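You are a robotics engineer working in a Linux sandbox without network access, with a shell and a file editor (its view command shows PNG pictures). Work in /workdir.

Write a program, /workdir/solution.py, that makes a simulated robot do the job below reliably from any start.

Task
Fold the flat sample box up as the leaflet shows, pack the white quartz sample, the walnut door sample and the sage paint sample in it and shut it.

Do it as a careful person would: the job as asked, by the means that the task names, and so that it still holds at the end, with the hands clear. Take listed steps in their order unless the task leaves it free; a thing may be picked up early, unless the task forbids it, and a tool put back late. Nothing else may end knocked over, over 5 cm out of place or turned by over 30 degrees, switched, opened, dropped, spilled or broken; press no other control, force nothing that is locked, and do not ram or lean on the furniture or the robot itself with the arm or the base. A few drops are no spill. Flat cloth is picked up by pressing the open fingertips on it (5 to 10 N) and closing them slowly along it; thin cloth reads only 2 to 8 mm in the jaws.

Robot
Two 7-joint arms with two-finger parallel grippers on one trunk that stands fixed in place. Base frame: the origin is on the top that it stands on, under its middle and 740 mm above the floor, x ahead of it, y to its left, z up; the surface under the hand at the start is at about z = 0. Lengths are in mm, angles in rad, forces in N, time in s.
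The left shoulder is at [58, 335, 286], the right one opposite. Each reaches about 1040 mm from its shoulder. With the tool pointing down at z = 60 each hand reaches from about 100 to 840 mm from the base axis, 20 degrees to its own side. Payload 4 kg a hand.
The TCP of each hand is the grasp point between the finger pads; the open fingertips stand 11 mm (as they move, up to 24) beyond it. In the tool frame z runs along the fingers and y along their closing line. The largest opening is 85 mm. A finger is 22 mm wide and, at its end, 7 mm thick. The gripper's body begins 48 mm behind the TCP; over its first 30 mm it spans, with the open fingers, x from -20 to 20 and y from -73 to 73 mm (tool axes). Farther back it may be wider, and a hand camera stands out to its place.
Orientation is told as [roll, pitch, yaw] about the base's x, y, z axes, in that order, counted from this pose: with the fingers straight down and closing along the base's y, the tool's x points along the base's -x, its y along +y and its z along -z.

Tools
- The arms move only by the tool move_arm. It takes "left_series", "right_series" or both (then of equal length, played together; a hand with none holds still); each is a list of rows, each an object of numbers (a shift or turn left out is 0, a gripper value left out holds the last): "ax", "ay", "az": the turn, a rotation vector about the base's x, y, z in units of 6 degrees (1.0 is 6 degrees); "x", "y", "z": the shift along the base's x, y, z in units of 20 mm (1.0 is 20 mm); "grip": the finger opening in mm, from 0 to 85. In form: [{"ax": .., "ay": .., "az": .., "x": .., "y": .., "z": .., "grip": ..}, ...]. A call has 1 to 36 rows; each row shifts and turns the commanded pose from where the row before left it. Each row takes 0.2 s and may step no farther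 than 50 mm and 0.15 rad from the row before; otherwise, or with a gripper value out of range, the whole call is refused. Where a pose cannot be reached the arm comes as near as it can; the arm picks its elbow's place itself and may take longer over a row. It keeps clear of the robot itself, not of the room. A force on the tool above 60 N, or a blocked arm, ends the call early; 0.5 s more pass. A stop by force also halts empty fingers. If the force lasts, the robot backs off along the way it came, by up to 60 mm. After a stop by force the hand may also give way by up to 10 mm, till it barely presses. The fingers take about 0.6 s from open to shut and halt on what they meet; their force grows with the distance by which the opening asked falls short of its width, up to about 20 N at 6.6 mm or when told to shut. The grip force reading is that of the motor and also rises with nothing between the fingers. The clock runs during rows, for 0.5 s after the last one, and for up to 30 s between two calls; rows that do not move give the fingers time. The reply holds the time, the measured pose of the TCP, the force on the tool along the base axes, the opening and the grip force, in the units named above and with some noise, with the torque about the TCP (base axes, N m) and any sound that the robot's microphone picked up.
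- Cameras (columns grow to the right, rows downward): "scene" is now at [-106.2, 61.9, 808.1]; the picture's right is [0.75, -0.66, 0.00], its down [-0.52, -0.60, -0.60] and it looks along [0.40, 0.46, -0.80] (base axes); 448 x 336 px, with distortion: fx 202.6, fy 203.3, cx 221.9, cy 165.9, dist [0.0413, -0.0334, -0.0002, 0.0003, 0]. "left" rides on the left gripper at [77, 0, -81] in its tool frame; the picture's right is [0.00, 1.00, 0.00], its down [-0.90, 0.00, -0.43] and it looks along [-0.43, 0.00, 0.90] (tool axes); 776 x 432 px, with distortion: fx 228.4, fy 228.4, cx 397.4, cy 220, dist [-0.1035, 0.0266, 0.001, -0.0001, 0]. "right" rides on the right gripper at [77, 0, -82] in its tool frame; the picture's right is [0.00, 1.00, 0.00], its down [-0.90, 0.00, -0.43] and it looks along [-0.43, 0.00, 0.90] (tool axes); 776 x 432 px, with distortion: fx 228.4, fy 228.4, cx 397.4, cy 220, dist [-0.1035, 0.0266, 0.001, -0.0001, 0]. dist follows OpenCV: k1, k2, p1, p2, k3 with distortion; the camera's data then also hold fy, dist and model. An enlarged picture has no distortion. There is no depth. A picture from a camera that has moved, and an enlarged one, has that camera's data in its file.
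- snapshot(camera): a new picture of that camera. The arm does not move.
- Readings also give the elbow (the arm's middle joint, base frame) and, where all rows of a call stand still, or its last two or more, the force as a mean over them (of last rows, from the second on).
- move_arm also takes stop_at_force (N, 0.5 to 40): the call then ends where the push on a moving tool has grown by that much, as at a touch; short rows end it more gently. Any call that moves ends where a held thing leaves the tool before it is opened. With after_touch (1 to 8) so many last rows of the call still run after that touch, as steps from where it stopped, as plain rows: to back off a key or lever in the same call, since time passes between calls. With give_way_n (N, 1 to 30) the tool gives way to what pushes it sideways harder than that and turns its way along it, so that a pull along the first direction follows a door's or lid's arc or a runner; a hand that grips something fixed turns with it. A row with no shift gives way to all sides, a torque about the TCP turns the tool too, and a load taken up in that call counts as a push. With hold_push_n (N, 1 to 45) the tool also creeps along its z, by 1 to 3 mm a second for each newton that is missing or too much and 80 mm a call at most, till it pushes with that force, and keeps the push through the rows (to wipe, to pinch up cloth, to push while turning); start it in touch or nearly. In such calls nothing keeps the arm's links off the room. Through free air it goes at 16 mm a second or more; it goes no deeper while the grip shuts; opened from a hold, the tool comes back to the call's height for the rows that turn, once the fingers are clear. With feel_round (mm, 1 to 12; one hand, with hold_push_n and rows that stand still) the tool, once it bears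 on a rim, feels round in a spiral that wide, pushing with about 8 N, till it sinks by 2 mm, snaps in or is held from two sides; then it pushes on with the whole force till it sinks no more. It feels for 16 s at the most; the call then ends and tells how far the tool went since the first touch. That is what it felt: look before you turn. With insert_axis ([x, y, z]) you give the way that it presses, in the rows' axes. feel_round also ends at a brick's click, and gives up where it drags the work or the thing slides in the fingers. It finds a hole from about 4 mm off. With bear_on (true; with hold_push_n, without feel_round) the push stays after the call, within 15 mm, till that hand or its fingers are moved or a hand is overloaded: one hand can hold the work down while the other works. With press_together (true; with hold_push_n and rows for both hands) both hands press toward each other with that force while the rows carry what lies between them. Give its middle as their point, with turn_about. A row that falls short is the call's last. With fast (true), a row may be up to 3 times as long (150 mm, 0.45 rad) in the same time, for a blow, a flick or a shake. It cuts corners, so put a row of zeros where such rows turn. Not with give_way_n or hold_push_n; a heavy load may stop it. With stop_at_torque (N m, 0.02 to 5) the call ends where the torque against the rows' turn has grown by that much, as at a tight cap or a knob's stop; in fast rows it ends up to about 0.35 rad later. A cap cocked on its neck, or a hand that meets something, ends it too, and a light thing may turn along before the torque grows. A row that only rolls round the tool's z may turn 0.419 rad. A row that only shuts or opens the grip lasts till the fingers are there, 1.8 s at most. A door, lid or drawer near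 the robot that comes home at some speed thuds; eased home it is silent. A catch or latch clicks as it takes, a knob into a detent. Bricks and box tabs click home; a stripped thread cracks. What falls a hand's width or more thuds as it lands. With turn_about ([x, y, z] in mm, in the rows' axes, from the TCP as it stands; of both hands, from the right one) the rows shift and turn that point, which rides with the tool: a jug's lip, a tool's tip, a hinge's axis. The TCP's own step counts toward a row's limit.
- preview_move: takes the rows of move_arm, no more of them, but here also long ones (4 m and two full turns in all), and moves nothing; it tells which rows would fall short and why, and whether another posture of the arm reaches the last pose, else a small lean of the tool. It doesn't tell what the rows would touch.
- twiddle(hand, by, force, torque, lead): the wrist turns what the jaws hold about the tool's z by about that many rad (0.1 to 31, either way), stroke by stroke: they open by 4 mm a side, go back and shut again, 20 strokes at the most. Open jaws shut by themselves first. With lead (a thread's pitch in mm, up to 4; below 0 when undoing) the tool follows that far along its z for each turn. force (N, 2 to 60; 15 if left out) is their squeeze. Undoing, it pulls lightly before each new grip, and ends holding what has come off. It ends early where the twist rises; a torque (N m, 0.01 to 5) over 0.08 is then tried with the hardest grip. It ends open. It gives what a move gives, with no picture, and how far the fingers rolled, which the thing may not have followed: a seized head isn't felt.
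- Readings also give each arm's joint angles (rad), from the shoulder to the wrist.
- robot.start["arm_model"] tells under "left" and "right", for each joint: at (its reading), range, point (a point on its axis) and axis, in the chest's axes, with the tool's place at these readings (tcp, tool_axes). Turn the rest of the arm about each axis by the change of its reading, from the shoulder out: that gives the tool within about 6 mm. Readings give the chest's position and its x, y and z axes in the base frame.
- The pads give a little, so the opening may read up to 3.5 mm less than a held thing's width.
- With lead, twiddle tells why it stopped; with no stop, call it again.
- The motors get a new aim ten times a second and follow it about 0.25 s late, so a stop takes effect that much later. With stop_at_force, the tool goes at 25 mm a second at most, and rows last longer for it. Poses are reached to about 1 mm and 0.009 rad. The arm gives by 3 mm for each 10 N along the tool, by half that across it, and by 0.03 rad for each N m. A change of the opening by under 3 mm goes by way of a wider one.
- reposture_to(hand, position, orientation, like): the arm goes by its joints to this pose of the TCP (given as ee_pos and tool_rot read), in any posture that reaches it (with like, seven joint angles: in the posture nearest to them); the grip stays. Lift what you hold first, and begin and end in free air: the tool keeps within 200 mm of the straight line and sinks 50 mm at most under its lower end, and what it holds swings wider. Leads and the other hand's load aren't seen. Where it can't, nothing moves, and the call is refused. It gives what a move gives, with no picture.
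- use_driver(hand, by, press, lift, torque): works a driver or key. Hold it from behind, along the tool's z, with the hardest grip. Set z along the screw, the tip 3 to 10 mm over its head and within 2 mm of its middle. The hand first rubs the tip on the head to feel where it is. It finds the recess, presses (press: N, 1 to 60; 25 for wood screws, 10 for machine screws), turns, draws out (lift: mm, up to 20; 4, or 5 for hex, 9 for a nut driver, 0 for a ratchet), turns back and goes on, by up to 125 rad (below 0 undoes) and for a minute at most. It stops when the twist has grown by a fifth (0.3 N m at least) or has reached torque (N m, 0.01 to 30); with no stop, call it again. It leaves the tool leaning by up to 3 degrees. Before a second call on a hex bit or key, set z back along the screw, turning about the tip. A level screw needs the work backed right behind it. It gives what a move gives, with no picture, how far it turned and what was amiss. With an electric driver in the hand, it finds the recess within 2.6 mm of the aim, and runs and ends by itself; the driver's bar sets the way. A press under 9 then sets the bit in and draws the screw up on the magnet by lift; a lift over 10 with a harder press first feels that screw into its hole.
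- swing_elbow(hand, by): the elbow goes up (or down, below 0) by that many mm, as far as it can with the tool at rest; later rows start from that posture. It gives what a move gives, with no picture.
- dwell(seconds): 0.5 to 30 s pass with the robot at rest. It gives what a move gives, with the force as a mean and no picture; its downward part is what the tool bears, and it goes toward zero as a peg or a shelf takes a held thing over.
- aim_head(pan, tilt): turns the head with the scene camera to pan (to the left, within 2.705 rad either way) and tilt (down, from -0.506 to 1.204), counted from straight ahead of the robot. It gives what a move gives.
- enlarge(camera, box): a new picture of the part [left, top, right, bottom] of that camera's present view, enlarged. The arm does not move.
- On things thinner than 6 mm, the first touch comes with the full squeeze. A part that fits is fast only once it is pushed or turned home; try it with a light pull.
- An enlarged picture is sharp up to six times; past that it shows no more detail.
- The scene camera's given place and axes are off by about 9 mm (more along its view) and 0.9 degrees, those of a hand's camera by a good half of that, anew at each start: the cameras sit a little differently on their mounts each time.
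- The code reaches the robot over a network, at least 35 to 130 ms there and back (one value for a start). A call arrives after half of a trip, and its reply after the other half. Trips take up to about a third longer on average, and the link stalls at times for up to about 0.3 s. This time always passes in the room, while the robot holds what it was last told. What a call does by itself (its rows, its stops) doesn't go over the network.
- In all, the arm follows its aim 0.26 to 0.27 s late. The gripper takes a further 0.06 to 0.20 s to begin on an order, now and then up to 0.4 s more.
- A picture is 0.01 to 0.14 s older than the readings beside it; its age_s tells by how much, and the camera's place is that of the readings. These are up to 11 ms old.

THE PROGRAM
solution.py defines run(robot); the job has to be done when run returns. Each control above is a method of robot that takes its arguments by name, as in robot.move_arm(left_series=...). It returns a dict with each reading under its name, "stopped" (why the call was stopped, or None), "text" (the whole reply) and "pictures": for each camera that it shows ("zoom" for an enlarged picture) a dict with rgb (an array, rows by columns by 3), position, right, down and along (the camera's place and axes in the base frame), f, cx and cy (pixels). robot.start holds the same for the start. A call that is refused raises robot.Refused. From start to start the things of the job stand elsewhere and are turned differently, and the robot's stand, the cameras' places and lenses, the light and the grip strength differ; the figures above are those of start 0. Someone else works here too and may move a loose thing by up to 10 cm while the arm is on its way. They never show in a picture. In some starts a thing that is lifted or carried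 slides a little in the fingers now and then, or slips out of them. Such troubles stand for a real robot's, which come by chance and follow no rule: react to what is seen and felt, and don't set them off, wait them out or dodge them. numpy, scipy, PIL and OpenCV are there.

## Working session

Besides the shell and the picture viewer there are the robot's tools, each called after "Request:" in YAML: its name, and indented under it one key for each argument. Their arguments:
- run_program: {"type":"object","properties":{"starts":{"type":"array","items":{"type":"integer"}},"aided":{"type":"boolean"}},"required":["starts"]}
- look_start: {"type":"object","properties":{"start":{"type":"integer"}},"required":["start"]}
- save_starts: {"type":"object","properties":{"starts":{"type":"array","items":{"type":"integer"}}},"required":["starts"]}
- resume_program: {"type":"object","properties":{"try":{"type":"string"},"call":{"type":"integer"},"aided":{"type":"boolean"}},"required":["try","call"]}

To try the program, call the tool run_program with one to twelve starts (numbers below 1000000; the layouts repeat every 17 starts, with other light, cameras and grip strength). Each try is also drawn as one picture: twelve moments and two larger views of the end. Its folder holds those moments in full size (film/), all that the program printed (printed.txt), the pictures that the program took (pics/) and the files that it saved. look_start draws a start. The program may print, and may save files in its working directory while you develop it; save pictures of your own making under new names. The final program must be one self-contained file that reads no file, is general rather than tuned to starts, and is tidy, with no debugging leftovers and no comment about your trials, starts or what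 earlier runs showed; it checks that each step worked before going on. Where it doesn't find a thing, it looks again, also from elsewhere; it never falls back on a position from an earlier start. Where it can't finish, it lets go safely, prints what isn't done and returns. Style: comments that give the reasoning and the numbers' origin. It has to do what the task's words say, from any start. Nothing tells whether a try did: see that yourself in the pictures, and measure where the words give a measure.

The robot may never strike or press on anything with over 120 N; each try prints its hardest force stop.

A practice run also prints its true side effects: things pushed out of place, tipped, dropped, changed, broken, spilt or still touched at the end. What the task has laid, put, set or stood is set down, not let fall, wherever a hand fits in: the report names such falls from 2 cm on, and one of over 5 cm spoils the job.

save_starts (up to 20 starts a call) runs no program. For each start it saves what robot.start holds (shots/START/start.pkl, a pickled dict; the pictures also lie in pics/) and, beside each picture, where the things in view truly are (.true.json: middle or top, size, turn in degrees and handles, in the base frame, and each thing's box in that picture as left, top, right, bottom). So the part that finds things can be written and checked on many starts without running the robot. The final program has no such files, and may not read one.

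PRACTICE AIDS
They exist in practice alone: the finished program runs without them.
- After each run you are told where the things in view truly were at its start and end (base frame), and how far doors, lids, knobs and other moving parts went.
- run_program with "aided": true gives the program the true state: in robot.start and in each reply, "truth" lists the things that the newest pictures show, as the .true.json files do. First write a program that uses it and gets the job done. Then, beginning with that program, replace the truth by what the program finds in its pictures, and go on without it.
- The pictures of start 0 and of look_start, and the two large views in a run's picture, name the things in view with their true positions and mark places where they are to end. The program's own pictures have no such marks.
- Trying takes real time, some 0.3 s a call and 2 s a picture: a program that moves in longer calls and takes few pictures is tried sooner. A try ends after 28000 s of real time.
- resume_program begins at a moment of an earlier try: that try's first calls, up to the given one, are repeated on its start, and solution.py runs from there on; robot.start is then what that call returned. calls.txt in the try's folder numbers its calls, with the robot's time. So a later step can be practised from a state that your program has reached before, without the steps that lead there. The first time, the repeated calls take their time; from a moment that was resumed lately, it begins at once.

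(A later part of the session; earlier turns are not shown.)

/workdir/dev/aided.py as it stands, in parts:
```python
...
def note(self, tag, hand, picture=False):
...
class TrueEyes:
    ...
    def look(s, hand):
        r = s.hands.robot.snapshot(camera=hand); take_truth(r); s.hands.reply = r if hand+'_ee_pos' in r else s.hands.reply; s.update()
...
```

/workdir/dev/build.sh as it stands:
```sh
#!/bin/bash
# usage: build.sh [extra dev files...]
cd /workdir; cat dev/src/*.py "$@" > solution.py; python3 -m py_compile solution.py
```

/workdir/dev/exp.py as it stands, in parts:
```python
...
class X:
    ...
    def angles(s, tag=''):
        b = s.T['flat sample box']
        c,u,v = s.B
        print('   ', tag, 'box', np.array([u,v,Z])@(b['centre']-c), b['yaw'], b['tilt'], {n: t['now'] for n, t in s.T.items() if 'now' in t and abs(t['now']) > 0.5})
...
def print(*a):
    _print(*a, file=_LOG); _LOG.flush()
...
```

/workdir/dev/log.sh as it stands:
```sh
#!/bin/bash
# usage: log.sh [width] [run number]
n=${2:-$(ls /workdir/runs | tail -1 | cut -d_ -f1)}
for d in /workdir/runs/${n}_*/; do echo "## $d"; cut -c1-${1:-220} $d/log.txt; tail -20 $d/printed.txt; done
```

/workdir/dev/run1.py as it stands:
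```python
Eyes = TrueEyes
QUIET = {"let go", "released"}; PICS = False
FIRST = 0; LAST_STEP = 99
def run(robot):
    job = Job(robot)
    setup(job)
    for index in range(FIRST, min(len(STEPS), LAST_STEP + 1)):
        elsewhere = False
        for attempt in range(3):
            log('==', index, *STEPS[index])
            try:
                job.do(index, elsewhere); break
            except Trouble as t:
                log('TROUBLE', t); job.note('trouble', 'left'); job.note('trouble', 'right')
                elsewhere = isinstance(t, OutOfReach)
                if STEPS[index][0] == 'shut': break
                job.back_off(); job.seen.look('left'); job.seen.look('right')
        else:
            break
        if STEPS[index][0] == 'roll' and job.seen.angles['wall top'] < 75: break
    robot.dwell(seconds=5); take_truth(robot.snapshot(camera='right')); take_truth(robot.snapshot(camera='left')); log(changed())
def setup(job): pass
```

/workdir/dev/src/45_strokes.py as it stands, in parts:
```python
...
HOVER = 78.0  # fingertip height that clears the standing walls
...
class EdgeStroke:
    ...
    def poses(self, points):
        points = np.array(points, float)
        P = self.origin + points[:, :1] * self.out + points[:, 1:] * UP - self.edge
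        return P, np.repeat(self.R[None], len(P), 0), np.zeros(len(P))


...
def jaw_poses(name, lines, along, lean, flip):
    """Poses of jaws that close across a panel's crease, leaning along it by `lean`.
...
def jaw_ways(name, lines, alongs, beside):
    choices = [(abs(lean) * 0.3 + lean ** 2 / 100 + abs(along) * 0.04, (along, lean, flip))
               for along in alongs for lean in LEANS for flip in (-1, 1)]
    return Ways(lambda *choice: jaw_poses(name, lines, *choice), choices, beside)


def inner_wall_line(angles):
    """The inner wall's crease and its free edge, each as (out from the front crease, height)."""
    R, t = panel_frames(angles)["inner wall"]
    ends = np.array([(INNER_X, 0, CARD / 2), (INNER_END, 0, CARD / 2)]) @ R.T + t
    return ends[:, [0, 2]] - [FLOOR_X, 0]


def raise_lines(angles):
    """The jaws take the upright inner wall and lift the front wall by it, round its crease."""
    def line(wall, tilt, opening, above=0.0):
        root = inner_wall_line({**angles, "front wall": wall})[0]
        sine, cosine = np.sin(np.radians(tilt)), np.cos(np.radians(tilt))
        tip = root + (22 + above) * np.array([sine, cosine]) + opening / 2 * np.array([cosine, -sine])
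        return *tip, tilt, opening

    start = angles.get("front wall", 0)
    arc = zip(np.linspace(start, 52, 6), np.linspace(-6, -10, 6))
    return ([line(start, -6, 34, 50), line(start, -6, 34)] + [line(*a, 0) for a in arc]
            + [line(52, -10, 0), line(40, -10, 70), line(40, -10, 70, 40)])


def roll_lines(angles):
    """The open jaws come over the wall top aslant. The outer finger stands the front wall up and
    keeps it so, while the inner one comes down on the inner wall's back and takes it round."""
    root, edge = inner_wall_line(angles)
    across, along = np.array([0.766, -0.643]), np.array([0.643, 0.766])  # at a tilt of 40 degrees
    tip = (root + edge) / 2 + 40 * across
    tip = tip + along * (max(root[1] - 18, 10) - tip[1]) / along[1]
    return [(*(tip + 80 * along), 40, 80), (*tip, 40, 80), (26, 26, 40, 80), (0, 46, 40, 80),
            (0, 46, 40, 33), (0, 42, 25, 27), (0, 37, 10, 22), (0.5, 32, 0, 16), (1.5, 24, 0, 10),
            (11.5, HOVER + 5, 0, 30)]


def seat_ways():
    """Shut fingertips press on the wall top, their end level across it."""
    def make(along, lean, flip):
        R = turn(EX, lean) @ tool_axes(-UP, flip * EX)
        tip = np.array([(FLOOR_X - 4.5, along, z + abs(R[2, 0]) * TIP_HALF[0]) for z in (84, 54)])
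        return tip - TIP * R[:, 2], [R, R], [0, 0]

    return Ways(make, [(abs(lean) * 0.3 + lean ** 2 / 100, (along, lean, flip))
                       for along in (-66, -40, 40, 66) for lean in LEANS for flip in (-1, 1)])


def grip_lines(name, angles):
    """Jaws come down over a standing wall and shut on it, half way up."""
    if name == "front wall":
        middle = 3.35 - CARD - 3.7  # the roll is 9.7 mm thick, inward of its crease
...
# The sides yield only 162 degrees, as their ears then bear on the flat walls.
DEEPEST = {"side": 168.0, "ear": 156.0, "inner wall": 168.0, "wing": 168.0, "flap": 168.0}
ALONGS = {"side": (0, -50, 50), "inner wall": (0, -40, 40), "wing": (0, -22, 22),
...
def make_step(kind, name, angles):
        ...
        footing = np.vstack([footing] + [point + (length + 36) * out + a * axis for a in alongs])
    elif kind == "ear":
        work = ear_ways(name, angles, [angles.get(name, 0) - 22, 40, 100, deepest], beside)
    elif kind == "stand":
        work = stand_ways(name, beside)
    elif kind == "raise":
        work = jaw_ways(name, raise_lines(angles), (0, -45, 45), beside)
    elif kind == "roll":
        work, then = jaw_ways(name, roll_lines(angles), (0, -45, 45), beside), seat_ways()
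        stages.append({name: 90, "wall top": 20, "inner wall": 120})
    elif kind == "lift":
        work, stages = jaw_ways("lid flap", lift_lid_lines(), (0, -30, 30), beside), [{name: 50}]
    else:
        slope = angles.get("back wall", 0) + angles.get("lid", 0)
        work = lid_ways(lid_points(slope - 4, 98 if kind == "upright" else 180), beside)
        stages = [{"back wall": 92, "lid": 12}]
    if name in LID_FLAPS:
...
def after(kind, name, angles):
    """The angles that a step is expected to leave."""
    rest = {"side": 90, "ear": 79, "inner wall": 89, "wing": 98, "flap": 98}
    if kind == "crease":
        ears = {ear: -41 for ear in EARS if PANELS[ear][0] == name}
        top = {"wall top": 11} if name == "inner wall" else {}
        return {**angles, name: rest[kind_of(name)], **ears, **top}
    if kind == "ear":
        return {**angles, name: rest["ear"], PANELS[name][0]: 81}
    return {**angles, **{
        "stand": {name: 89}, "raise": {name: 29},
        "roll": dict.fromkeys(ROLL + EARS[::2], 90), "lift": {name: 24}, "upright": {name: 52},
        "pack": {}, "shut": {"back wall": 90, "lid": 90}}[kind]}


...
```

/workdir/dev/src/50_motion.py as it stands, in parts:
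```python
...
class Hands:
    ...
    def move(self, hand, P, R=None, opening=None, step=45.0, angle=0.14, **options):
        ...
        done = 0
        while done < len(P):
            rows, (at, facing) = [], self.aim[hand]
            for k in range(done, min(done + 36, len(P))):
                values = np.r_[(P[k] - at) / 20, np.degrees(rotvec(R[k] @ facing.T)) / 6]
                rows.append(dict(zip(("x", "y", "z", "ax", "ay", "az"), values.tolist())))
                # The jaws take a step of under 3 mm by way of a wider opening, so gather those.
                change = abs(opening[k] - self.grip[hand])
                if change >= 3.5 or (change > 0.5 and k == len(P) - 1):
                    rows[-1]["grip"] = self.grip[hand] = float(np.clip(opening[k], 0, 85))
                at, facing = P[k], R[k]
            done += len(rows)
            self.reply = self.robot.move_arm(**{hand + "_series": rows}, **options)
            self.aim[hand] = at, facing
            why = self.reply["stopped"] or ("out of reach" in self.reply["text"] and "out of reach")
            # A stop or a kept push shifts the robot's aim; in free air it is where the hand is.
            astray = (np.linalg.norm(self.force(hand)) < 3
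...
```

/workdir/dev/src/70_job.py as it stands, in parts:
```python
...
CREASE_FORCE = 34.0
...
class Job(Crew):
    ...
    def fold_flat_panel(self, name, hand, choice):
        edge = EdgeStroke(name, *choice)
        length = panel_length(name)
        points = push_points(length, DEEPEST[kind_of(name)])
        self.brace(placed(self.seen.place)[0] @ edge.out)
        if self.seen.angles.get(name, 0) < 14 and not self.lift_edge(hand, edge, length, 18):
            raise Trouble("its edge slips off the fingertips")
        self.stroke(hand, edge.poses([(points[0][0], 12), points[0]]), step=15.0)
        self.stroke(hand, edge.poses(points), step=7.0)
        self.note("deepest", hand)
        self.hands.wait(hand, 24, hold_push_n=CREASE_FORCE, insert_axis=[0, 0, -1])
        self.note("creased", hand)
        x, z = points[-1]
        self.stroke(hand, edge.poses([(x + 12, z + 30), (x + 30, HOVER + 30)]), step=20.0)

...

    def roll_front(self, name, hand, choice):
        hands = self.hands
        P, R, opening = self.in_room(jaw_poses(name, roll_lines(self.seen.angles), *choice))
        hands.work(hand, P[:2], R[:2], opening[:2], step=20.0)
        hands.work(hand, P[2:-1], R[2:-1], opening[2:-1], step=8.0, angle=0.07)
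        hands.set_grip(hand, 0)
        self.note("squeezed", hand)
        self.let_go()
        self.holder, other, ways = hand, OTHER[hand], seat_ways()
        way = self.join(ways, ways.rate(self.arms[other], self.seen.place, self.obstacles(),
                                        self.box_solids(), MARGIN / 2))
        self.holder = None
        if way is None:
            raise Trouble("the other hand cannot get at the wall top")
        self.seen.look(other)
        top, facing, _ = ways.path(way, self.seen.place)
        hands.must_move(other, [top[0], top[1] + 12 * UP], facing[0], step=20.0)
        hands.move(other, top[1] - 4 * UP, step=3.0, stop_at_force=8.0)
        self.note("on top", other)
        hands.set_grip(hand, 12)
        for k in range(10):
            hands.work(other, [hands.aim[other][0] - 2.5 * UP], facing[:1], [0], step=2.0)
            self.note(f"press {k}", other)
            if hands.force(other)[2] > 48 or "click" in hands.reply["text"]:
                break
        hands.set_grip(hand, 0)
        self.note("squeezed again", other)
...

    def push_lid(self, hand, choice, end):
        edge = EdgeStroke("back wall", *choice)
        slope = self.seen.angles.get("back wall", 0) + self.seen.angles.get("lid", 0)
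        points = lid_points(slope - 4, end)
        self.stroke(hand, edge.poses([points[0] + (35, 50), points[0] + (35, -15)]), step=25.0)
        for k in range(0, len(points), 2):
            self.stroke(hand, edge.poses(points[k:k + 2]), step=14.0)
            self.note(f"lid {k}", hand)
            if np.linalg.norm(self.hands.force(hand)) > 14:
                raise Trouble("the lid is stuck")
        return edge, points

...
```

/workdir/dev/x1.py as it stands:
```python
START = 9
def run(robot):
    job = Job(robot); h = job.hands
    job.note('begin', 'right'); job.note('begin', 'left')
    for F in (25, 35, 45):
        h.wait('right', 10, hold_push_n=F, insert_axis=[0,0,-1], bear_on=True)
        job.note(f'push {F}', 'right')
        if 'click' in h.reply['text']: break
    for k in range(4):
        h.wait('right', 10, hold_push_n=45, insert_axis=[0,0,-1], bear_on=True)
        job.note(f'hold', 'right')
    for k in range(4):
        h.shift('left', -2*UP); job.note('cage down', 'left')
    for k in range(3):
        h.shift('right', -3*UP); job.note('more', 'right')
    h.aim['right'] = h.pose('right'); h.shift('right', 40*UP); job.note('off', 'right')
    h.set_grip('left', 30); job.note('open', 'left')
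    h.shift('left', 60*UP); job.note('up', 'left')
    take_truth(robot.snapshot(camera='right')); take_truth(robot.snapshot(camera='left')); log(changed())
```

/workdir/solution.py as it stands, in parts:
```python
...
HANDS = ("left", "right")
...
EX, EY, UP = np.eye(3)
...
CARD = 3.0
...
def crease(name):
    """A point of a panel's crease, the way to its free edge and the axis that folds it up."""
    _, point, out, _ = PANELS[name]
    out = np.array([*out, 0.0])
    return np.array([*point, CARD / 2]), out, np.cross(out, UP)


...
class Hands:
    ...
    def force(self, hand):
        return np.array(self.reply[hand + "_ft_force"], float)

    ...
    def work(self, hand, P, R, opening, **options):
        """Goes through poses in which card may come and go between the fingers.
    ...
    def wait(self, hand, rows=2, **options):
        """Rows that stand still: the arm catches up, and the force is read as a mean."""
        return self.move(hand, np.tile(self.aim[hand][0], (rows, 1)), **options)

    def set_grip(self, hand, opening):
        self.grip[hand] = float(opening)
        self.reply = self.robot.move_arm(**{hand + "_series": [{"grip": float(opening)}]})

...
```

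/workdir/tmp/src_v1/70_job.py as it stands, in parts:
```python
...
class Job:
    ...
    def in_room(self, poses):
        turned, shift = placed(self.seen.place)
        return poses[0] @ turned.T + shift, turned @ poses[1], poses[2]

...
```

Request:
resume_program:
  try: "038_start9"
  call: 230
  aided: true

```text
start 9: the program crashed; ended at 452 s after 0 calls; force stops 0; side effects: sample box front is still touched; sample box roll is still touched; sample box inner is still touched; sample box right dust is still touched; picture: runs/039_start9/film.png
truly, at the start (base frame, mm): flat sample box middle [312.0, 362.0, 2.0], turned 108.0 degrees; white quartz sample middle [632.0, 616.0, 10.0], turned -45.0 degrees; flat sample box inside top [310.0, 361.0, 3.0], turned 108.0 degrees; walnut door sample middle [423.0, 663.0, 10.0], turned 16.0 degrees; sage paint sample middle [600.0, 354.0, 10.0], turned -135.0 degrees; sample box leaflet middle [364.0, 30.0, 133.0], turned -142.0 degrees; flat sample box right front ear middle [392.0, 511.0, 2.0], turned to -0.0 degrees (shut 90.0, open 0.0); flat sample box wall top middle [456.0, 408.0, 2.0], turned to -0.0 degrees (shut 90.0, open 0.0); flat sample box front wall middle [428.0, 399.0, 2.0], turned to -0.0 degrees (shut 90.0, open 0.0); flat sample box inner wall middle [483.0, 417.0, 2.0], turned to 0.0 degrees (shut 90.0, open 0.0); flat sample box right side middle [276.0, 473.0, 2.0], turned to 0.0 degrees (shut 90.0, open 0.0); flat sample box left front ear middle [465.0, 288.0, 2.0], turned to -0.0 degrees (shut 90.0, open 0.0); flat sample box left side middle [348.0, 250.0, 2.0], turned to 0.0 degrees (shut 90.0, open 0.0); flat sample box left back ear middle [233.0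, 213.0, 2.0], turned to 0.0 degrees (shut 90.0, open 0.0); flat sample box right back ear middle [160.0, 435.0, 2.0], turned to 0.0 degrees (shut 90.0, open 0.0); flat sample box back wall middle [196.0, 324.0, 2.0], turned to -0.0 degrees (shut 90.0, open 0.0)
truly, at the end (base frame, mm): flat sample box middle [313.0, 346.0, 13.0], turned 117.0 degrees; white quartz sample middle [632.0, 616.0, 10.0], turned -45.0 degrees; flat sample box inside top [311.0, 345.0, 15.0], turned 117.0 degrees; walnut door sample middle [423.0, 663.0, 10.0], turned 16.0 degrees; sage paint sample middle [720.0, 480.0, 10.0], turned -135.0 degrees; flat sample box wall top middle [401.0, 391.0, 55.0], turned to 52.7 degrees (shut 90.0, open 0.0); flat sample box inner wall middle [395.0, 388.0, 32.0], turned to 123.1 degrees (shut 90.0, open 0.0); flat sample box front wall middle [401.0, 391.0, 27.0], turned to 90.6 degrees (shut 90.0, open 0.0); flat sample box left front ear middle [427.0, 333.0, 28.0], turned to 90.0 degrees (shut 90.0, open 0.0); flat sample box right front ear middle [369.0, 446.0, 28.0], turned to 90.0 degrees (shut 90.0, open 0.0); flat sample box left side middle [357.0, 265.0, 38.0], turned to 87.8 degrees (shut 90.0, open 0.0); flat sample box right side middle [273.0, 430.0, 38.0], turned to 87.8 degrees (shut 90.0, open 0.0); flat sample box left back ear middle [258.0, 246.0, 51.0], turned to 81.4 degrees (shut 90.0, open 0.0); flat sample box right back ear middle [197.0, 360.0, 51.0], turned to 74.3 degrees (shut 90.0, open 0.0); flat sample box back wall middle [204.0, 291.0, 26.0], turned to -2.7 degrees (shut 90.0, open 0.0); sample box leaflet middle [364.0, 30.0, 133.0], turned -142.0 degrees
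truly, parts that move: flat sample box right front ear turns from 90 (shut) to 0 (open) degrees: -0 at the start, -78.9 to 157.6 on the way, 90 at the end; flat sample box wall top turns from 90 (shut) to 0 (open) degrees: -0 at the start, -0 to 52.7 on the way, 52.7 at the end; flat sample box front wall turns from 90 (shut) to 0 (open) degrees: -0 at the start, -0.3 to 90.6 on the way, 90.6 at the end; flat sample box inner wall turns from 90 (shut) to 0 (open) degrees: 0 at the start, 0 to 154.8 on the way, 123.1 at the end; flat sample box right side turns from 90 (shut) to 0 (open) degrees: 0 at the start, 0 to 161.4 on the way, 87.8 at the end; flat sample box left front ear turns from 90 (shut) to 0 (open) degrees: -0 at the start, -78.9 to 153 on the way, 90 at the end; flat sample box left side turns from 90 (shut) to 0 (open) degrees: 0 at the start, 0 to 161.8 on the way, 87.8 at the end; flat sample box left back ear turns from 90 (shut) to 0 (open) degrees: 0 at the start, -76.2 to 159.7 on the way, 81.4 at the end
Traceback (most recent call last):
  File "solution.py", line 1841, in run
    job = Job(robot); h = job.hands
  File "solution.py", line 1554, in __init__
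    super().__init__(robot)
    ~~~~~~~~~~~~~~~~^^^^^^^
  File "solution.py", line 1171, in __init__
    self.seen = Eyes(self.hands)
                ^^^^
NameError: name 'Eyes' is not defined. Did you mean: 'bytes'?
```

```bash
cd /workdir && dev/log.sh 260
```

```text
## /workdir/runs/039_start9/
Traceback (most recent call last):
  File "solution.py", line 1841, in run
    job = Job(robot); h = job.hands
  File "solution.py", line 1554, in __init__
    super().__init__(robot)
    ~~~~~~~~~~~~~~~~^^^^^^^
  File "solution.py", line 1171, in __init__
    self.seen = Eyes(self.hands)
                ^^^^
NameError: name 'Eyes' is not defined. Did you mean: 'bytes'?
```

View /workdir/runs/039_start9/film.png

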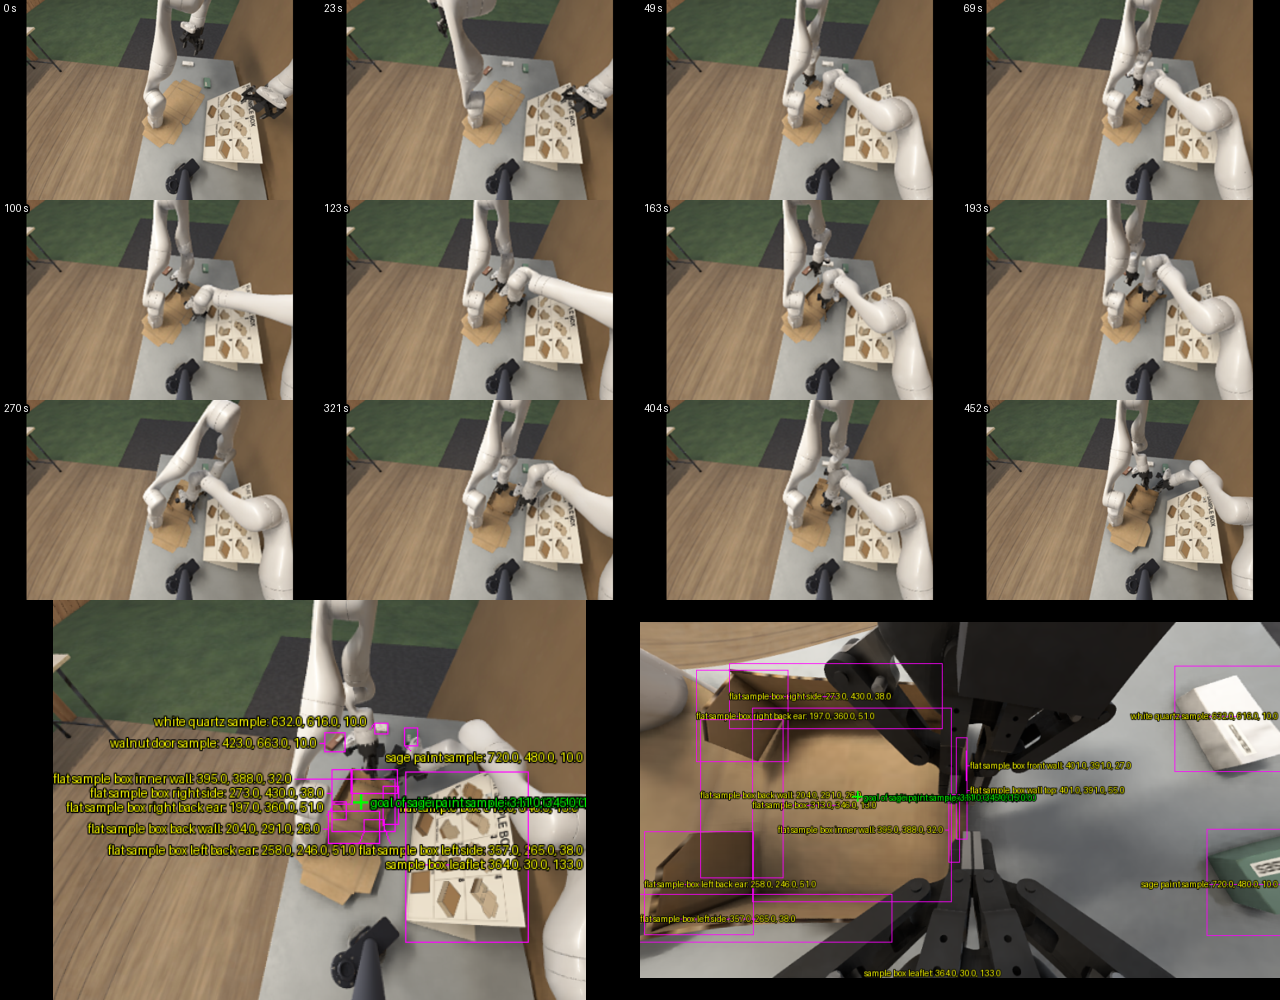

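```bash
cd /workdir && echo 'Eyes = TrueEyes' >> dev/aided.py; dev/build.sh dev/truthroom.py dev/aided.py dev/x1.py; ls runs/038_start9/pics | tail -24; ls runs/039_start9 runs/039_start9/film
```

```text
198_right.json
198_right.png
203_right.json
203_right.png
211_right.json
211_right.png
217_left.json
217_left.png
236_left.json
236_left.png
239_left.json
239_left.png
247_left.json
247_left.png
251_left.json
251_left.png
265_right.json
265_right.png
285_left.json
285_left.png
288_right.json
288_right.png
289_left.json
289_left.png
runs/039_start9:
calls.txt
film
film.png
log.txt
printed.txt
solution.py

runs/039_start9/film:
00_0s.png
01_23s.png
02_49s.png
03_69s.png
04_100s.png
05_123s.png
06_163s.png
07_193s.png
08_270s.png
09_321s.png
10_404s.png
11_452s.png
```

Request:
resume_program:
  try: "038_start9"
  call: 230
  aided: true

```text
start 9: the program ran to its end; ended at 483 s after 19 calls; force stops 0; side effects: none; picture: runs/040_start9/film.png
truly, at the start (base frame, mm): flat sample box middle [312.0, 362.0, 2.0], turned 108.0 degrees; white quartz sample middle [632.0, 616.0, 10.0], turned -45.0 degrees; flat sample box inside top [310.0, 361.0, 3.0], turned 108.0 degrees; walnut door sample middle [423.0, 663.0, 10.0], turned 16.0 degrees; sage paint sample middle [600.0, 354.0, 10.0], turned -135.0 degrees; sample box leaflet middle [364.0, 30.0, 133.0], turned -142.0 degrees; flat sample box right front ear middle [392.0, 511.0, 2.0], turned to -0.0 degrees (shut 90.0, open 0.0); flat sample box wall top middle [456.0, 408.0, 2.0], turned to -0.0 degrees (shut 90.0, open 0.0); flat sample box front wall middle [428.0, 399.0, 2.0], turned to -0.0 degrees (shut 90.0, open 0.0); flat sample box inner wall middle [483.0, 417.0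, 2.0], turned to 0.0 degrees (shut 90.0, open 0.0); flat sample box right side middle [276.0, 473.0, 2.0], turned to 0.0 degrees (shut 90.0, open 0.0); flat sample box left front ear middle [465.0, 288.0, 2.0], turned to -0.0 degrees (shut 90.0, open 0.0); flat sample box left side middle [348.0, 250.0, 2.0], turned to 0.0 degrees (shut 90.0, open 0.0); flat sample box left back ear middle [233.0, 213.0, 2.0], turned to 0.0 degrees (shut 90.0, open 0.0); flat sample box right back ear middle [160.0, 435.0, 2.0], turned to 0.0 degrees (shut 90.0, open 0.0); flat sample box back wall middle [196.0, 324.0, 2.0], turned to -0.0 degrees (shut 90.0, open 0.0)
truly, at the end (base frame, mm): flat sample box middle [314.0, 352.0, 2.0], turned 118.0 degrees; white quartz sample middle [632.0, 616.0, 10.0], turned -45.0 degrees; flat sample box inside top [312.0, 351.0, 3.0], turned 118.0 degrees; walnut door sample middle [423.0, 663.0, 10.0], turned 16.0 degrees; sage paint sample middle [720.0, 480.0, 10.0], turned -135.0 degrees; flat sample box left front ear middle [427.0, 341.0, 28.0], turned to 85.8 degrees (shut 90.0, open 0.0); flat sample box wall top middle [427.0, 412.0, 45.0], turned to 34.0 degrees (shut 90.0, open 0.0); flat sample box inner wall middle [405.0, 401.0, 53.0], turned to 83.8 degrees (shut 90.0, open 0.0); flat sample box front wall middle [413.0, 405.0, 22.0], turned to 51.6 degrees (shut 90.0, open 0.0); flat sample box right front ear middle [368.0, 452.0, 28.0], turned to 85.8 degrees (shut 90.0, open 0.0); flat sample box left side middle [357.0, 270.0, 27.0], turned to 88.1 degrees (shut 90.0, open 0.0); flat sample box right side middle [270.0, 433.0, 27.0], turned to 88.1 degrees (shut 90.0, open 0.0); flat sample box left back ear middle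 [258.0, 249.0, 28.0], turned to 81.1 degrees (shut 90.0, open 0.0); flat sample box right back ear middle [194.0, 361.0, 28.0], turned to 74.1 degrees (shut 90.0, open 0.0); flat sample box back wall middle [206.0, 294.0, 2.0], turned to 0.0 degrees (shut 90.0, open 0.0); sample box leaflet middle [364.0, 30.0, 133.0], turned -142.0 degrees
truly, parts that move: flat sample box right front ear turns from 90 (shut) to 0 (open) degrees: -0 at the start, -0 to 90 on the way, 85.8 at the end; flat sample box wall top turns from 90 (shut) to 0 (open) degrees: -0 at the start, -0 to 63.6 on the way, 34 at the end; flat sample box front wall turns from 90 (shut) to 0 (open) degrees: -0 at the start, -0 to 90.6 on the way, 51.6 at the end; flat sample box inner wall turns from 90 (shut) to 0 (open) degrees: 0 at the start, 0 to 123.1 on the way, 83.8 at the end; flat sample box right side turns from 90 (shut) to 0 (open) degrees: 0 at the start, 0 to 88.1 on the way, 88.1 at the end; flat sample box left front ear turns from 90 (shut) to 0 (open) degrees: -0 at the start, -0 to 85.8 on the way, 85.8 at the end; flat sample box left side turns from 90 (shut) to 0 (open) degrees: 0 at the start, 0 to 88.1 on the way, 88.1 at the end; flat sample box left back ear turns from 90 (shut) to 0 (open) degrees: 0 at the start, 0 to 81.4 on the way, 81.1 at the end
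```

```bash
cd /workdir && dev/log.sh 260
```

```text
## /workdir/runs/040_start9/
  452 begin r tip=106,-38,59 e=0,0,0 F=1,0,3 w=0 oF=0,0,0  bw=-3 fw=91 iw=123 lbe=81 ls=88 lid=-1 rbe=74 rfe=90 rs=88 wt=53 box=[313. 346.  27.]t7
  452 begin l tip=96,-1,41 e=0,0,0 F=0,0,0 w=10 oF=1,0,3  
  455 push 25 r tip=113,-38,50 e=0,0,0 F=1,-5,25 w=0 oF=-1,0,-1  bw=-6 iw=122 lid=-3 wt=56 box=[311. 346.  27.]t9
  458 push 35 r tip=114,-37,50 e=0,0,0 F=-2,-6,35 w=0 oF=2,2,-1  bw=-8 fw=90 lid=-4 wt=57 box=[311. 347.  27.]t10
  461 push 45 r tip=114,-39,26 e=0,0,0 F=0,1,3 w=0 oF=-2,0,1 ['stopped in row 10 (right hand): the arm was blocked; the commanded pose is now the measured one'] bw=-6 iw=119 wt=61 box=[308. 347.  25.]t9
  464 hold r tip=118,-38,26 e=0,0,0 F=-1,1,3 w=0 oF=-1,2,2 ['stopped in row 10 (right hand): the arm was blocked; the commanded pose is now the measured one'] bw=-8 lid=-5 wt=60 box=[310. 348.  26.]t10
  467 hold r tip=124,-36,25 e=0,0,0 F=-13,-10,44 w=0 oF=5,2,1  bw=-14 iw=117 lid=-6 wt=62 box=[313. 350.  27.]t12
  470 hold r tip=124,-36,26 e=0,0,0 F=-1,-2,3 w=0 oF=0,0,0 ['stopped in row 10 (right hand): the arm was blocked; the commanded pose is now the measured one'] bw=-8 iw=120 lid=-5 wt=60 box=[314. 351.  27.]t10
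  472 hold r tip=129,-34,26 e=0,0,0 F=-13,-11,44 w=0 oF=5,2,0  bw=-14 iw=118 lid=-6 wt=62 box=[316. 352.  28.]t12
  473 cage down l tip=105,4,40 e=8,6,1 F=6,2,4 w=10 oF=-12,-9,44  iw=117
  474 cage down l tip=105,5,40 e=9,6,3 F=4,3,9 w=10 oF=-11,-9,43  box=[316. 353.  28.]t12
  475 cage down l tip=106,5,40 e=9,7,5 F=4,2,13 w=10 oF=-10,-8,44  wt=63
  476 cage down l tip=106,5,40 e=9,7,7 F=4,3,19 w=10 oF=-9,-6,42  bw=-13 iw=116 wt=64
  477 more r tip=129,-33,26 e=0,0,0 F=-3,-1,6 w=0 oF=-2,2,4 ['stopped in row 1 (right hand): the arm was blocked; the commanded pose is now the measured one'] bw=-7 iw=118 lid=-5 wt=61 box=[316. 353.  28.]t9
  478 more r tip=130,-33,26 e=1,0,3 F=-4,-2,7 w=0 oF=0,1,5  box=[317. 353.  29.]t9
  479 more r tip=131,-33,26 e=1,0,6 F=-4,-3,11 w=0 oF=-1,3,4  box=[317. 354.  29.]t10
  480 off r tip=131,-34,58 e=0,0,0 F=0,0,-2 w=0 oF=-1,1,5  bw=-6 iw=119 lid=-4 wt=60 box=[317. 354.  29.]t9
  481 open l tip=105,6,42 e=8,7,8 F=-1,0,1 w=30 oF=0,0,0  bw=-0 fw=86 iw=99 lid=0 rfe=89 wt=38 box=[323. 356.  28.]t0
  482 up l tip=106,6,101 e=0,0,0 F=0,0,0 w=30 oF=1,1,-1  bw=0 fw=52 iw=84 rfe=86 wt=34 box=[314. 352.  28.]t0
```

```bash
cd /workdir && grep -n "" runs/038_start9/calls.txt | sed -n 168,192p; grep -n "== [78]" -A4 runs/038_start9/log.txt | cut -c1-200; python3 - <<'E'
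import re
p='dev/src/45_strokes.py'; s=open(p).read()
a=s.index('def raise_lines'); b=s.index('def seat_ways')
new='''def raise_lines(angles):
    """The jaws stand the inner wall up, take it and lift the front wall by it, round its crease."""
    def line(wall, tilt, opening, above=0.0, out=0.0):
        root = inner_wall_line({**angles, "front wall": wall})[0]
        sine, cosine = np.sin(np.radians(tilt)), np.cos(np.radians(tilt))
        tip = (root + (22 + above) * np.array([sine, cosine])
               + (out + opening / 2) * np.array([cosine, -sine]))
        return *tip, tilt, opening

    start = angles.get("front wall", 0)
    root, edge = inner_wall_line(angles)
    out = (edge - root)[0] / 2
    arc = zip(np.linspace(start, 56, 6), np.linspace(0, -10, 6))
    return ([line(start, 0, 62, 50, out), line(start, 0, 62, -4, out)] + [line(*a, 0) for a in arc]
            + [line(56, -10, 0), line(40, -4, 70), line(40, -4, 70, 40)])


def roll_lines(angles):
    """The tip of the inner finger pushes the front wall up and the inner wall over and down. The
    outer finger follows, and keeps the front wall up once the push begins to point outward."""
    def touch(wall, top, slope):
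        root = inner_wall_line({"front wall": wall, "wall top": top})[0]
        sine, cosine = np.sin(np.radians(slope)), np.cos(np.radians(slope))
        return root + 32 * np.array([cosine, sine]) + CARD / 2 * np.array([sine, -cosine])

    start, top = angles.get("front wall", 0), angles.get("wall top", 0)
    bend = top + angles.get("inner wall", 0)
    across, along = np.array([0.866, -0.5]), np.array([0.5, 0.866])  # at a tilt of 30 degrees
    tips = [touch(wall, top, wall + bend) + 53 * across for wall in np.linspace(start, 90, 4)]
    tips = [tips[0] + 16 * across + 60 * along, tips[0] + 16 * across] + tips
    lines = [(*tip, 30, 46) for tip in tips]
    for slope in range(165, 271, 15):
        x, z = touch(90, np.interp(slope, [195, 225, 270], [12, 50, 90]), slope)
        tilt = np.interp(slope, [195, 255], [30, 0])
        outer = np.interp(slope, [165, 195], [6, CARD / 2])
        opening = (outer - x) / np.cos(np.radians(tilt))
        lines.append((outer, z - opening * np.sin(np.radians(tilt)), tilt, opening))
    return lines + [(11.5, HOVER + 5, 0, 30)]


'''
s=s[:a]+new+s[b:]
s=s.replace('"inner wall": 168.0, "wing"','"inner wall": 98.0, "wing"').replace('"inner wall": 89, "wing": 98','"inner wall": 49, "wing": 98').replace('top = {"wall top": 11}','top = {"wall top": 3}')
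s=s.replace('jaw_ways(name, roll_lines(angles), (0, -45, 45), beside), seat_ways()','jaw_ways(name, roll_lines(angles), (0, -45, 45), beside), None')
open(p,'w').write(s)
p='dev/src/70_job.py'; s=open(p).read()
s=s.replace('''        self.hands.wait(hand, 24, hold_push_n=CREASE_FORCE, insert_axis=[0, 0, -1])
        self.note("creased", hand)
''','''        if name != "inner wall":
            self.hands.wait(hand, 24, hold_push_n=CREASE_FORCE, insert_axis=[0, 0, -1])
            self.note("creased", hand)
''')
s=s.replace('''edge.poses([(x + 12, z + 30), (x + 30, HOVER + 30)])''','''edge.poses([(x + 12, z + 30), (x + 30, HOVER + 30)] if z < 20 else
                                     [(x + 40, z + 5), (x + 40, HOVER + 10)])''')
a=s.index('    def roll_front'); b=s.index('    def push_lid')
s=s[:a]+'''    def roll_front(self, name, hand, choice):
        hands = self.hands
        P, R, opening = self.in_room(jaw_poses(name, roll_lines(self.seen.angles), *choice))
        hands.work(hand, P[:2], R[:2], opening[:2], step=20.0)
        for k in range(2, len(P) - 1):
            hands.work(hand, P[k:k + 1], R[k:k + 1], opening[k:k + 1], step=8.0, angle=0.07)
            self.note(f"roll {k} {opening[k]:.0f}", hand)
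        hands.set_grip(hand, 0)
        self.note("squeezed", hand)
        for k in range(4):
            hands.work(hand, [hands.aim[hand][0] - 3 * UP], R[-2:-1], [0])
            self.note("drag", hand)
        hands.wait(hand, 20)
        self.note("held", hand)
        hands.set_grip(hand, 26)
        self.note("opened", hand)
        hands.work(hand, P[-1:], R[-1:], opening[-1:], step=20.0)

'''+s[b:]
open(p,'w').write(s)
E
cat > dev/x2.py <<'E'
START = 9; FIRST = 8
def setup(job):
    for h in HANDS:
        if job.hands.force(h)[2] > 25: job.holder = h
    job.seen.look('left'); job.seen.look('right')
E
dev/build.sh dev/truthroom.py dev/aided.py dev/run1.py dev/x2.py; python3 -c "
import solution as s, numpy as np
print(np.array(s.roll_lines({'front wall':27,'wall top':3,'inner wall':46})))
print(np.array(s.raise_lines({'wall top':3,'inner wall':49})))"
```

```text
168:168 322.4 s move_arm
169:169 324.0 s move_arm
170:170 325.6 s move_arm
171:171 325.7 s snapshot
172:172 327.3 s move_arm
173:173 328.3 s move_arm
174:174 332.9 s move_arm
175:175 335.3 s reposture_to
176:176 342.5 s move_arm
177:177 345.3 s reposture_to
178:178 345.4 s snapshot
179:179 346.9 s move_arm
180:180 348.0 s move_arm
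181:181 350.2 s move_arm
182:182 355.3 s move_arm
183:183 356.6 s reposture_to
184:184 356.8 s snapshot
185:185 358.7 s move_arm
186:186 360.3 s move_arm
187:187 362.2 s move_arm
188:188 363.8 s move_arm
189:189 365.4 s move_arm
190:190 366.8 s move_arm
191:191 368.3 s move_arm
192:192 369.8 s move_arm
92:== 7 stand left side
93-   score 70.0
94-   way right ('left side', 55, 0, -1)
95-  324 pushed r tip=-54,-103,30 e=1,-5,0 F=-2,-7,2 w=0 oF=-5,2,43  ls=92
96-  326 done r tip=-54,-117,78 e=1,0,0 F=-1,1,-1 w=0 oF=-5,2,43  
97:== 8 crease inner wall
98-   score 71.0
99-   way left (40, -12, 1)
100-  365 edge l tip=218,-40,1 e=0,0,0 F=1,0,2 w=0 oF=-9,-3,44  box=[324. 351.  27.]t0
101-  367 lift l tip=218,-40,2 e=10,0,2 F=15,-2,0 w=0 oF=-8,-3,43  iw=0 wt=0
[[150.4  76.2  30.   46. ]
 [120.4  24.3  30.   46. ]
 [106.5  32.3  30.   46. ]
 [ 82.   50.2  30.   46. ]
 [ 52.6  58.1  30.   46. ]
 [ 22.4  55.   30.   46. ]
 [  6.   47.1  30.   43.8]
 [  3.8  39.3  30.   42.9]
 [  1.5  32.7  30.   39.5]
 [  1.5  29.9  22.5  36.2]
 [  1.5  27.3  15.   31.4]
 [  1.5  25.5   7.5  25. ]
 [  1.5  23.7   0.   17.8]
 [  1.5  20.7   0.    9.7]
 [ 11.5  83.    0.   30. ]]
[[103.2  73.9   0.   62. ]
 [103.2  19.9   0.   62. ]
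 [ 57.9  23.9   0.    0. ]
 [ 56.   35.1  -2.    0. ]
 [ 51.9  45.8  -4.    0. ]
 [ 45.7  55.7  -6.    0. ]
 [ 37.8  64.3  -8.    0. ]
 [ 28.3  71.4 -10.    0. ]
 [ 28.3  71.4 -10.    0. ]
 [ 77.5  63.4  -4.   70. ]
 [ 74.7 103.3  -4.   70. ]]
```

```bash
cd /workdir && sed -i 's/+ 53 \* across for wall/+ 50 * across for wall/; s/lines = \[(\*tip, 30, 46) for tip in tips\]/lines = [(*tip, 30, 43) for tip in tips]/' dev/src/45_strokes.py && sed -i 's/(change > 0.5 and k == len(P) - 1)/(change > 1.5 and k == len(P) - 1)/' dev/src/50_motion.py && sed -i 's/^Eyes = TrueEyes$//' dev/run1.py && dev/build.sh dev/truthroom.py dev/aided.py dev/run1.py dev/x2.py && tail -5 dev/aided.py
```

```text
    def look(s, hand):
        r = s.hands.robot.snapshot(camera=hand); take_truth(r); s.hands.reply = r if hand+'_ee_pos' in r else s.hands.reply; s.update()
    def sample_solids(s, but=None):
        return Solids(sample_solid(v) for n, v in s.samples.items() if n != but)
Eyes = TrueEyes
```

Request:
resume_program:
  try: "038_start9"
  call: 184
  aided: true

```text
start 9: the program ran to its end; ended at 450 s after 59 calls; force stops 0; side effects: sample box is still touched; picture: runs/041_start9/film.png
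truly, at the start (base frame, mm): flat sample box middle [312.0, 362.0, 2.0], turned 108.0 degrees; white quartz sample middle [632.0, 616.0, 10.0], turned -45.0 degrees; flat sample box inside top [310.0, 361.0, 3.0], turned 108.0 degrees; walnut door sample middle [423.0, 663.0, 10.0], turned 16.0 degrees; sage paint sample middle [600.0, 354.0, 10.0], turned -135.0 degrees; sample box leaflet middle [364.0, 30.0, 133.0], turned -142.0 degrees; flat sample box right front ear middle [392.0, 511.0, 2.0], turned to -0.0 degrees (shut 90.0, open 0.0); flat sample box wall top middle [456.0, 408.0, 2.0], turned to -0.0 degrees (shut 90.0, open 0.0); flat sample box front wall middle [428.0, 399.0, 2.0], turned to -0.0 degrees (shut 90.0, open 0.0); flat sample box inner wall middle [483.0, 417.0, 2.0], turned to 0.0 degrees (shut 90.0, open 0.0); flat sample box right side middle [276.0, 473.0, 2.0], turned to 0.0 degrees (shut 90.0, open 0.0); flat sample box left front ear middle [465.0, 288.0, 2.0], turned to -0.0 degrees (shut 90.0, open 0.0); flat sample box left side middle [348.0, 250.0, 2.0], turned to 0.0 degrees (shut 90.0, open 0.0); flat sample box left back ear middle [233.0, 213.0, 2.0], turned to 0.0 degrees (shut 90.0, open 0.0); flat sample box right back ear middle [160.0, 435.0, 2.0], turned to 0.0 degrees (shut 90.0, open 0.0); flat sample box back wall middle [196.0, 324.0, 2.0], turned to -0.0 degrees (shut 90.0, open 0.0)
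truly, at the end (base frame, mm): flat sample box middle [324.0, 351.0, 1.0], turned 118.0 degrees; white quartz sample middle [632.0, 616.0, 10.0], turned -45.0 degrees; flat sample box inside top [322.0, 350.0, 3.0], turned 118.0 degrees; sage paint sample middle [720.0, 480.0, 10.0], turned -135.0 degrees; flat sample box inner wall middle [417.0, 400.0, 58.0], turned to 71.9 degrees (shut 90.0, open 0.0); flat sample box left back ear middle [267.0, 249.0, 28.0], turned to 81.4 degrees (shut 90.0, open 0.0); flat sample box left side middle [367.0, 269.0, 27.0], turned to 88.0 degrees (shut 90.0, open 0.0); flat sample box wall top middle [437.0, 411.0, 45.0], turned to 34.4 degrees (shut 90.0, open 0.0); flat sample box front wall middle [423.0, 404.0, 22.0], turned to 51.8 degrees (shut 90.0, open 0.0); flat sample box back wall middle [215.0, 294.0, 2.0], turned to 0.6 degrees (shut 90.0, open 0.0); flat sample box left front ear middle [437.0, 340.0, 28.0], turned to 85.8 degrees (shut 90.0, open 0.0); flat sample box right front ear middle [379.0, 452.0, 28.0], turned to 85.8 degrees (shut 90.0, open 0.0); flat sample box right back ear middle [204.0, 362.0, 28.0], turned to 74.3 degrees (shut 90.0, open 0.0); flat sample box right side middle [281.0, 433.0, 27.0], turned to 88.0 degrees (shut 90.0, open 0.0); flat sample box lid middle [112.0, 240.0, 2.0], turned to -0.7 degrees (shut 90.0, open 0.0); flat sample box left lid wing middle [159.0, 143.0, 2.0], turned to 0.2 degrees (shut 90.0, open 0.0)
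truly, parts that move: flat sample box right front ear turns from 90 (shut) to 0 (open) degrees: -0 at the start, -78.9 to 157.6 on the way, 85.8 at the end; flat sample box wall top turns from 90 (shut) to 0 (open) degrees: -0 at the start, -0 to 61.8 on the way, 34.4 at the end; flat sample box front wall turns from 90 (shut) to 0 (open) degrees: -0 at the start, -0.2 to 90.6 on the way, 51.8 at the end; flat sample box inner wall turns from 90 (shut) to 0 (open) degrees: 0 at the start, 0 to 124.7 on the way, 71.9 at the end; flat sample box right side turns from 90 (shut) to 0 (open) degrees: 0 at the start, 0 to 161.4 on the way, 88 at the end; flat sample box left front ear turns from 90 (shut) to 0 (open) degrees: -0 at the start, -78.9 to 153 on the way, 85.8 at the end; flat sample box left side turns from 90 (shut) to 0 (open) degrees: 0 at the start, 0 to 161.8 on the way, 88 at the end; flat sample box left back ear turns from 90 (shut) to 0 (open) degrees: 0 at the start, -76.2 to 159.7 on the way, 81.4 at the end
```

```bash
cd /workdir; dev/log.sh 230
```

```text
## /workdir/runs/041_start9/
== 8 crease inner wall
   score 76.0
   way left (0, 0, -1)
  374 edge l tip=215,0,0 e=0,0,0 F=2,0,0 w=0 oF=-7,-1,43  lbe=82 lfe=78 ls=92 rbe=74 rfe=80 rs=92 box=[323. 350.  28.]t0
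  375 lift l tip=215,0,2 e=10,0,3 F=16,0,0 w=0 oF=-7,-1,42  fw=1 iw=0 wt=1
  377 lift l tip=214,0,8 e=13,0,5 F=19,0,1 w=0 oF=-7,-2,43  iw=4 wt=4 box=[322. 350.  28.]t0
  378 lift l tip=211,1,18 e=13,1,6 F=19,1,3 w=0 oF=-7,-2,43  fw=-0 iw=10 wt=10
  380 lift l tip=207,1,27 e=15,1,8 F=21,2,6 w=0 oF=-7,-2,44  iw=16 wt=14
  381 lift l tip=199,0,36 e=12,0,10 F=16,2,12 w=0 oF=-7,-2,44  iw=37 wt=11
  388 deepest l tip=166,0,36 e=3,0,2 F=5,1,2 w=0 oF=-7,-2,43  fw=7 iw=72 ls=91 rs=91 wt=12
  390 done l tip=202,-1,87 e=-1,-1,-1 F=0,-1,0 w=0 oF=-8,-3,43  fw=0 iw=34 ls=90 wt=1
== 9 raise front wall
   score 69.0
   way left (0, 0, -1)
  400 pinched l tip=155,0,25 e=1,0,1 F=2,0,2 w=3 oF=-6,-1,42  fw=2 iw=77 lid=-1 wt=11
  405 raised l tip=125,0,70 e=0,0,-1 F=-1,2,-5 w=3 oF=-7,-2,43  bw=1 fw=57 iw=39 lfe=84 ls=84 rfe=85 rs=85 wt=3 box=[323. 351.  28.]t0
  407 done l tip=135,-1,102 e=0,0,1 F=0,-1,1 w=71 oF=-7,-2,42  fw=28 iw=40 lfe=78 rfe=80 wt=1
== 10 roll front wall
   score 66.0
   way left (0, 0, -1)
  413 roll 2 43 l tip=186,0,46 e=1,0,2 F=0,0,0 w=42 oF=-6,-1,43  fw=31
  414 roll 3 43 l tip=161,0,64 e=1,0,1 F=0,1,0 w=42 oF=-5,-1,43  fw=45 iw=46 lfe=80 ls=83 rfe=81 rs=84 wt=3
  416 roll 4 43 l tip=133,0,73 e=1,0,1 F=2,1,0 w=42 oF=-5,-2,43  fw=59 iw=53 lfe=84 rfe=84 wt=5
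  417 roll 5 43 l tip=102,0,72 e=1,0,1 F=2,1,0 w=42 oF=-5,-1,43  fw=76 iw=57 lfe=87 rfe=87 wt=6
  419 roll 6 44 l tip=84,-1,61 e=1,-1,3 F=1,3,3 w=43 oF=-6,-1,42  fw=86 iw=67 lfe=89 rfe=89 wt=8
  420 roll 7 43 l tip=83,-1,53 e=0,0,0 F=0,0,3 w=43 oF=-5,-1,41  fw=85 iw=77 wt=10
  421 roll 8 39 l tip=81,0,42 e=0,1,-1 F=1,0,2 w=41 oF=-5,-1,42  fw=87 iw=95 lbe=81
  424 roll 9 36 l tip=81,1,37 e=0,1,1 F=0,-1,3 w=36 oF=-5,-1,42  fw=89 iw=107
  425 roll 10 31 l tip=82,0,32 e=-1,-1,1 F=-2,1,6 w=33 oF=-5,-1,42  fw=90 iw=118 lfe=90 ls=84 rfe=90 wt=11
  427 roll 11 25 l tip=85,-1,31 e=-1,-1,4 F=-1,2,11 w=27 oF=-5,-1,42  iw=120 ls=85 rs=85 wt=19
  429 roll 12 18 l tip=87,-1,27 e=-2,0,3 F=-4,-1,8 w=23 oF=-4,0,42  iw=121 ls=86 rs=86 wt=30
  430 roll 13 10 l tip=90,0,24 e=-3,0,3 F=-5,0,11 w=16 oF=-5,-1,42  iw=125 ls=87 rs=87 wt=40
  431 squeezed l tip=93,-1,21 e=0,-1,0 F=1,-1,3 w=10 oF=-5,-1,42  fw=91 iw=123 wt=56
  432 drag l tip=94,-1,21 e=0,-1,3 F=2,0,9 w=9 oF=-4,0,42  fw=90 iw=121 ls=88 rs=88 wt=58
  433 drag l tip=94,-1,21 e=0,-1,6 F=0,0,16 w=9 oF=-3,0,42  iw=120 wt=59
  434 drag l tip=94,-1,21 e=0,-1,9 F=-2,1,23 w=9 oF=-4,0,42  wt=60
  435 drag l tip=94,0,21 e=1,0,12 F=-4,1,31 w=9 oF=-5,0,42  iw=119
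  439 held l tip=94,0,20 e=1,0,12 F=-3,1,30 w=9 oF=-4,-1,43  iw=118 wt=62
  441 opened l tip=93,0,21 e=0,0,12 F=-2,0,1 w=26 oF=-4,-1,42  fw=89 iw=110 wt=51 box=[324. 351.  28.]t0
  443 done l tip=92,0,82 e=-1,-1,-1 F=-1,1,0 w=31 oF=-4,0,42  fw=52 iw=72 lfe=86 rfe=86 wt=34
```

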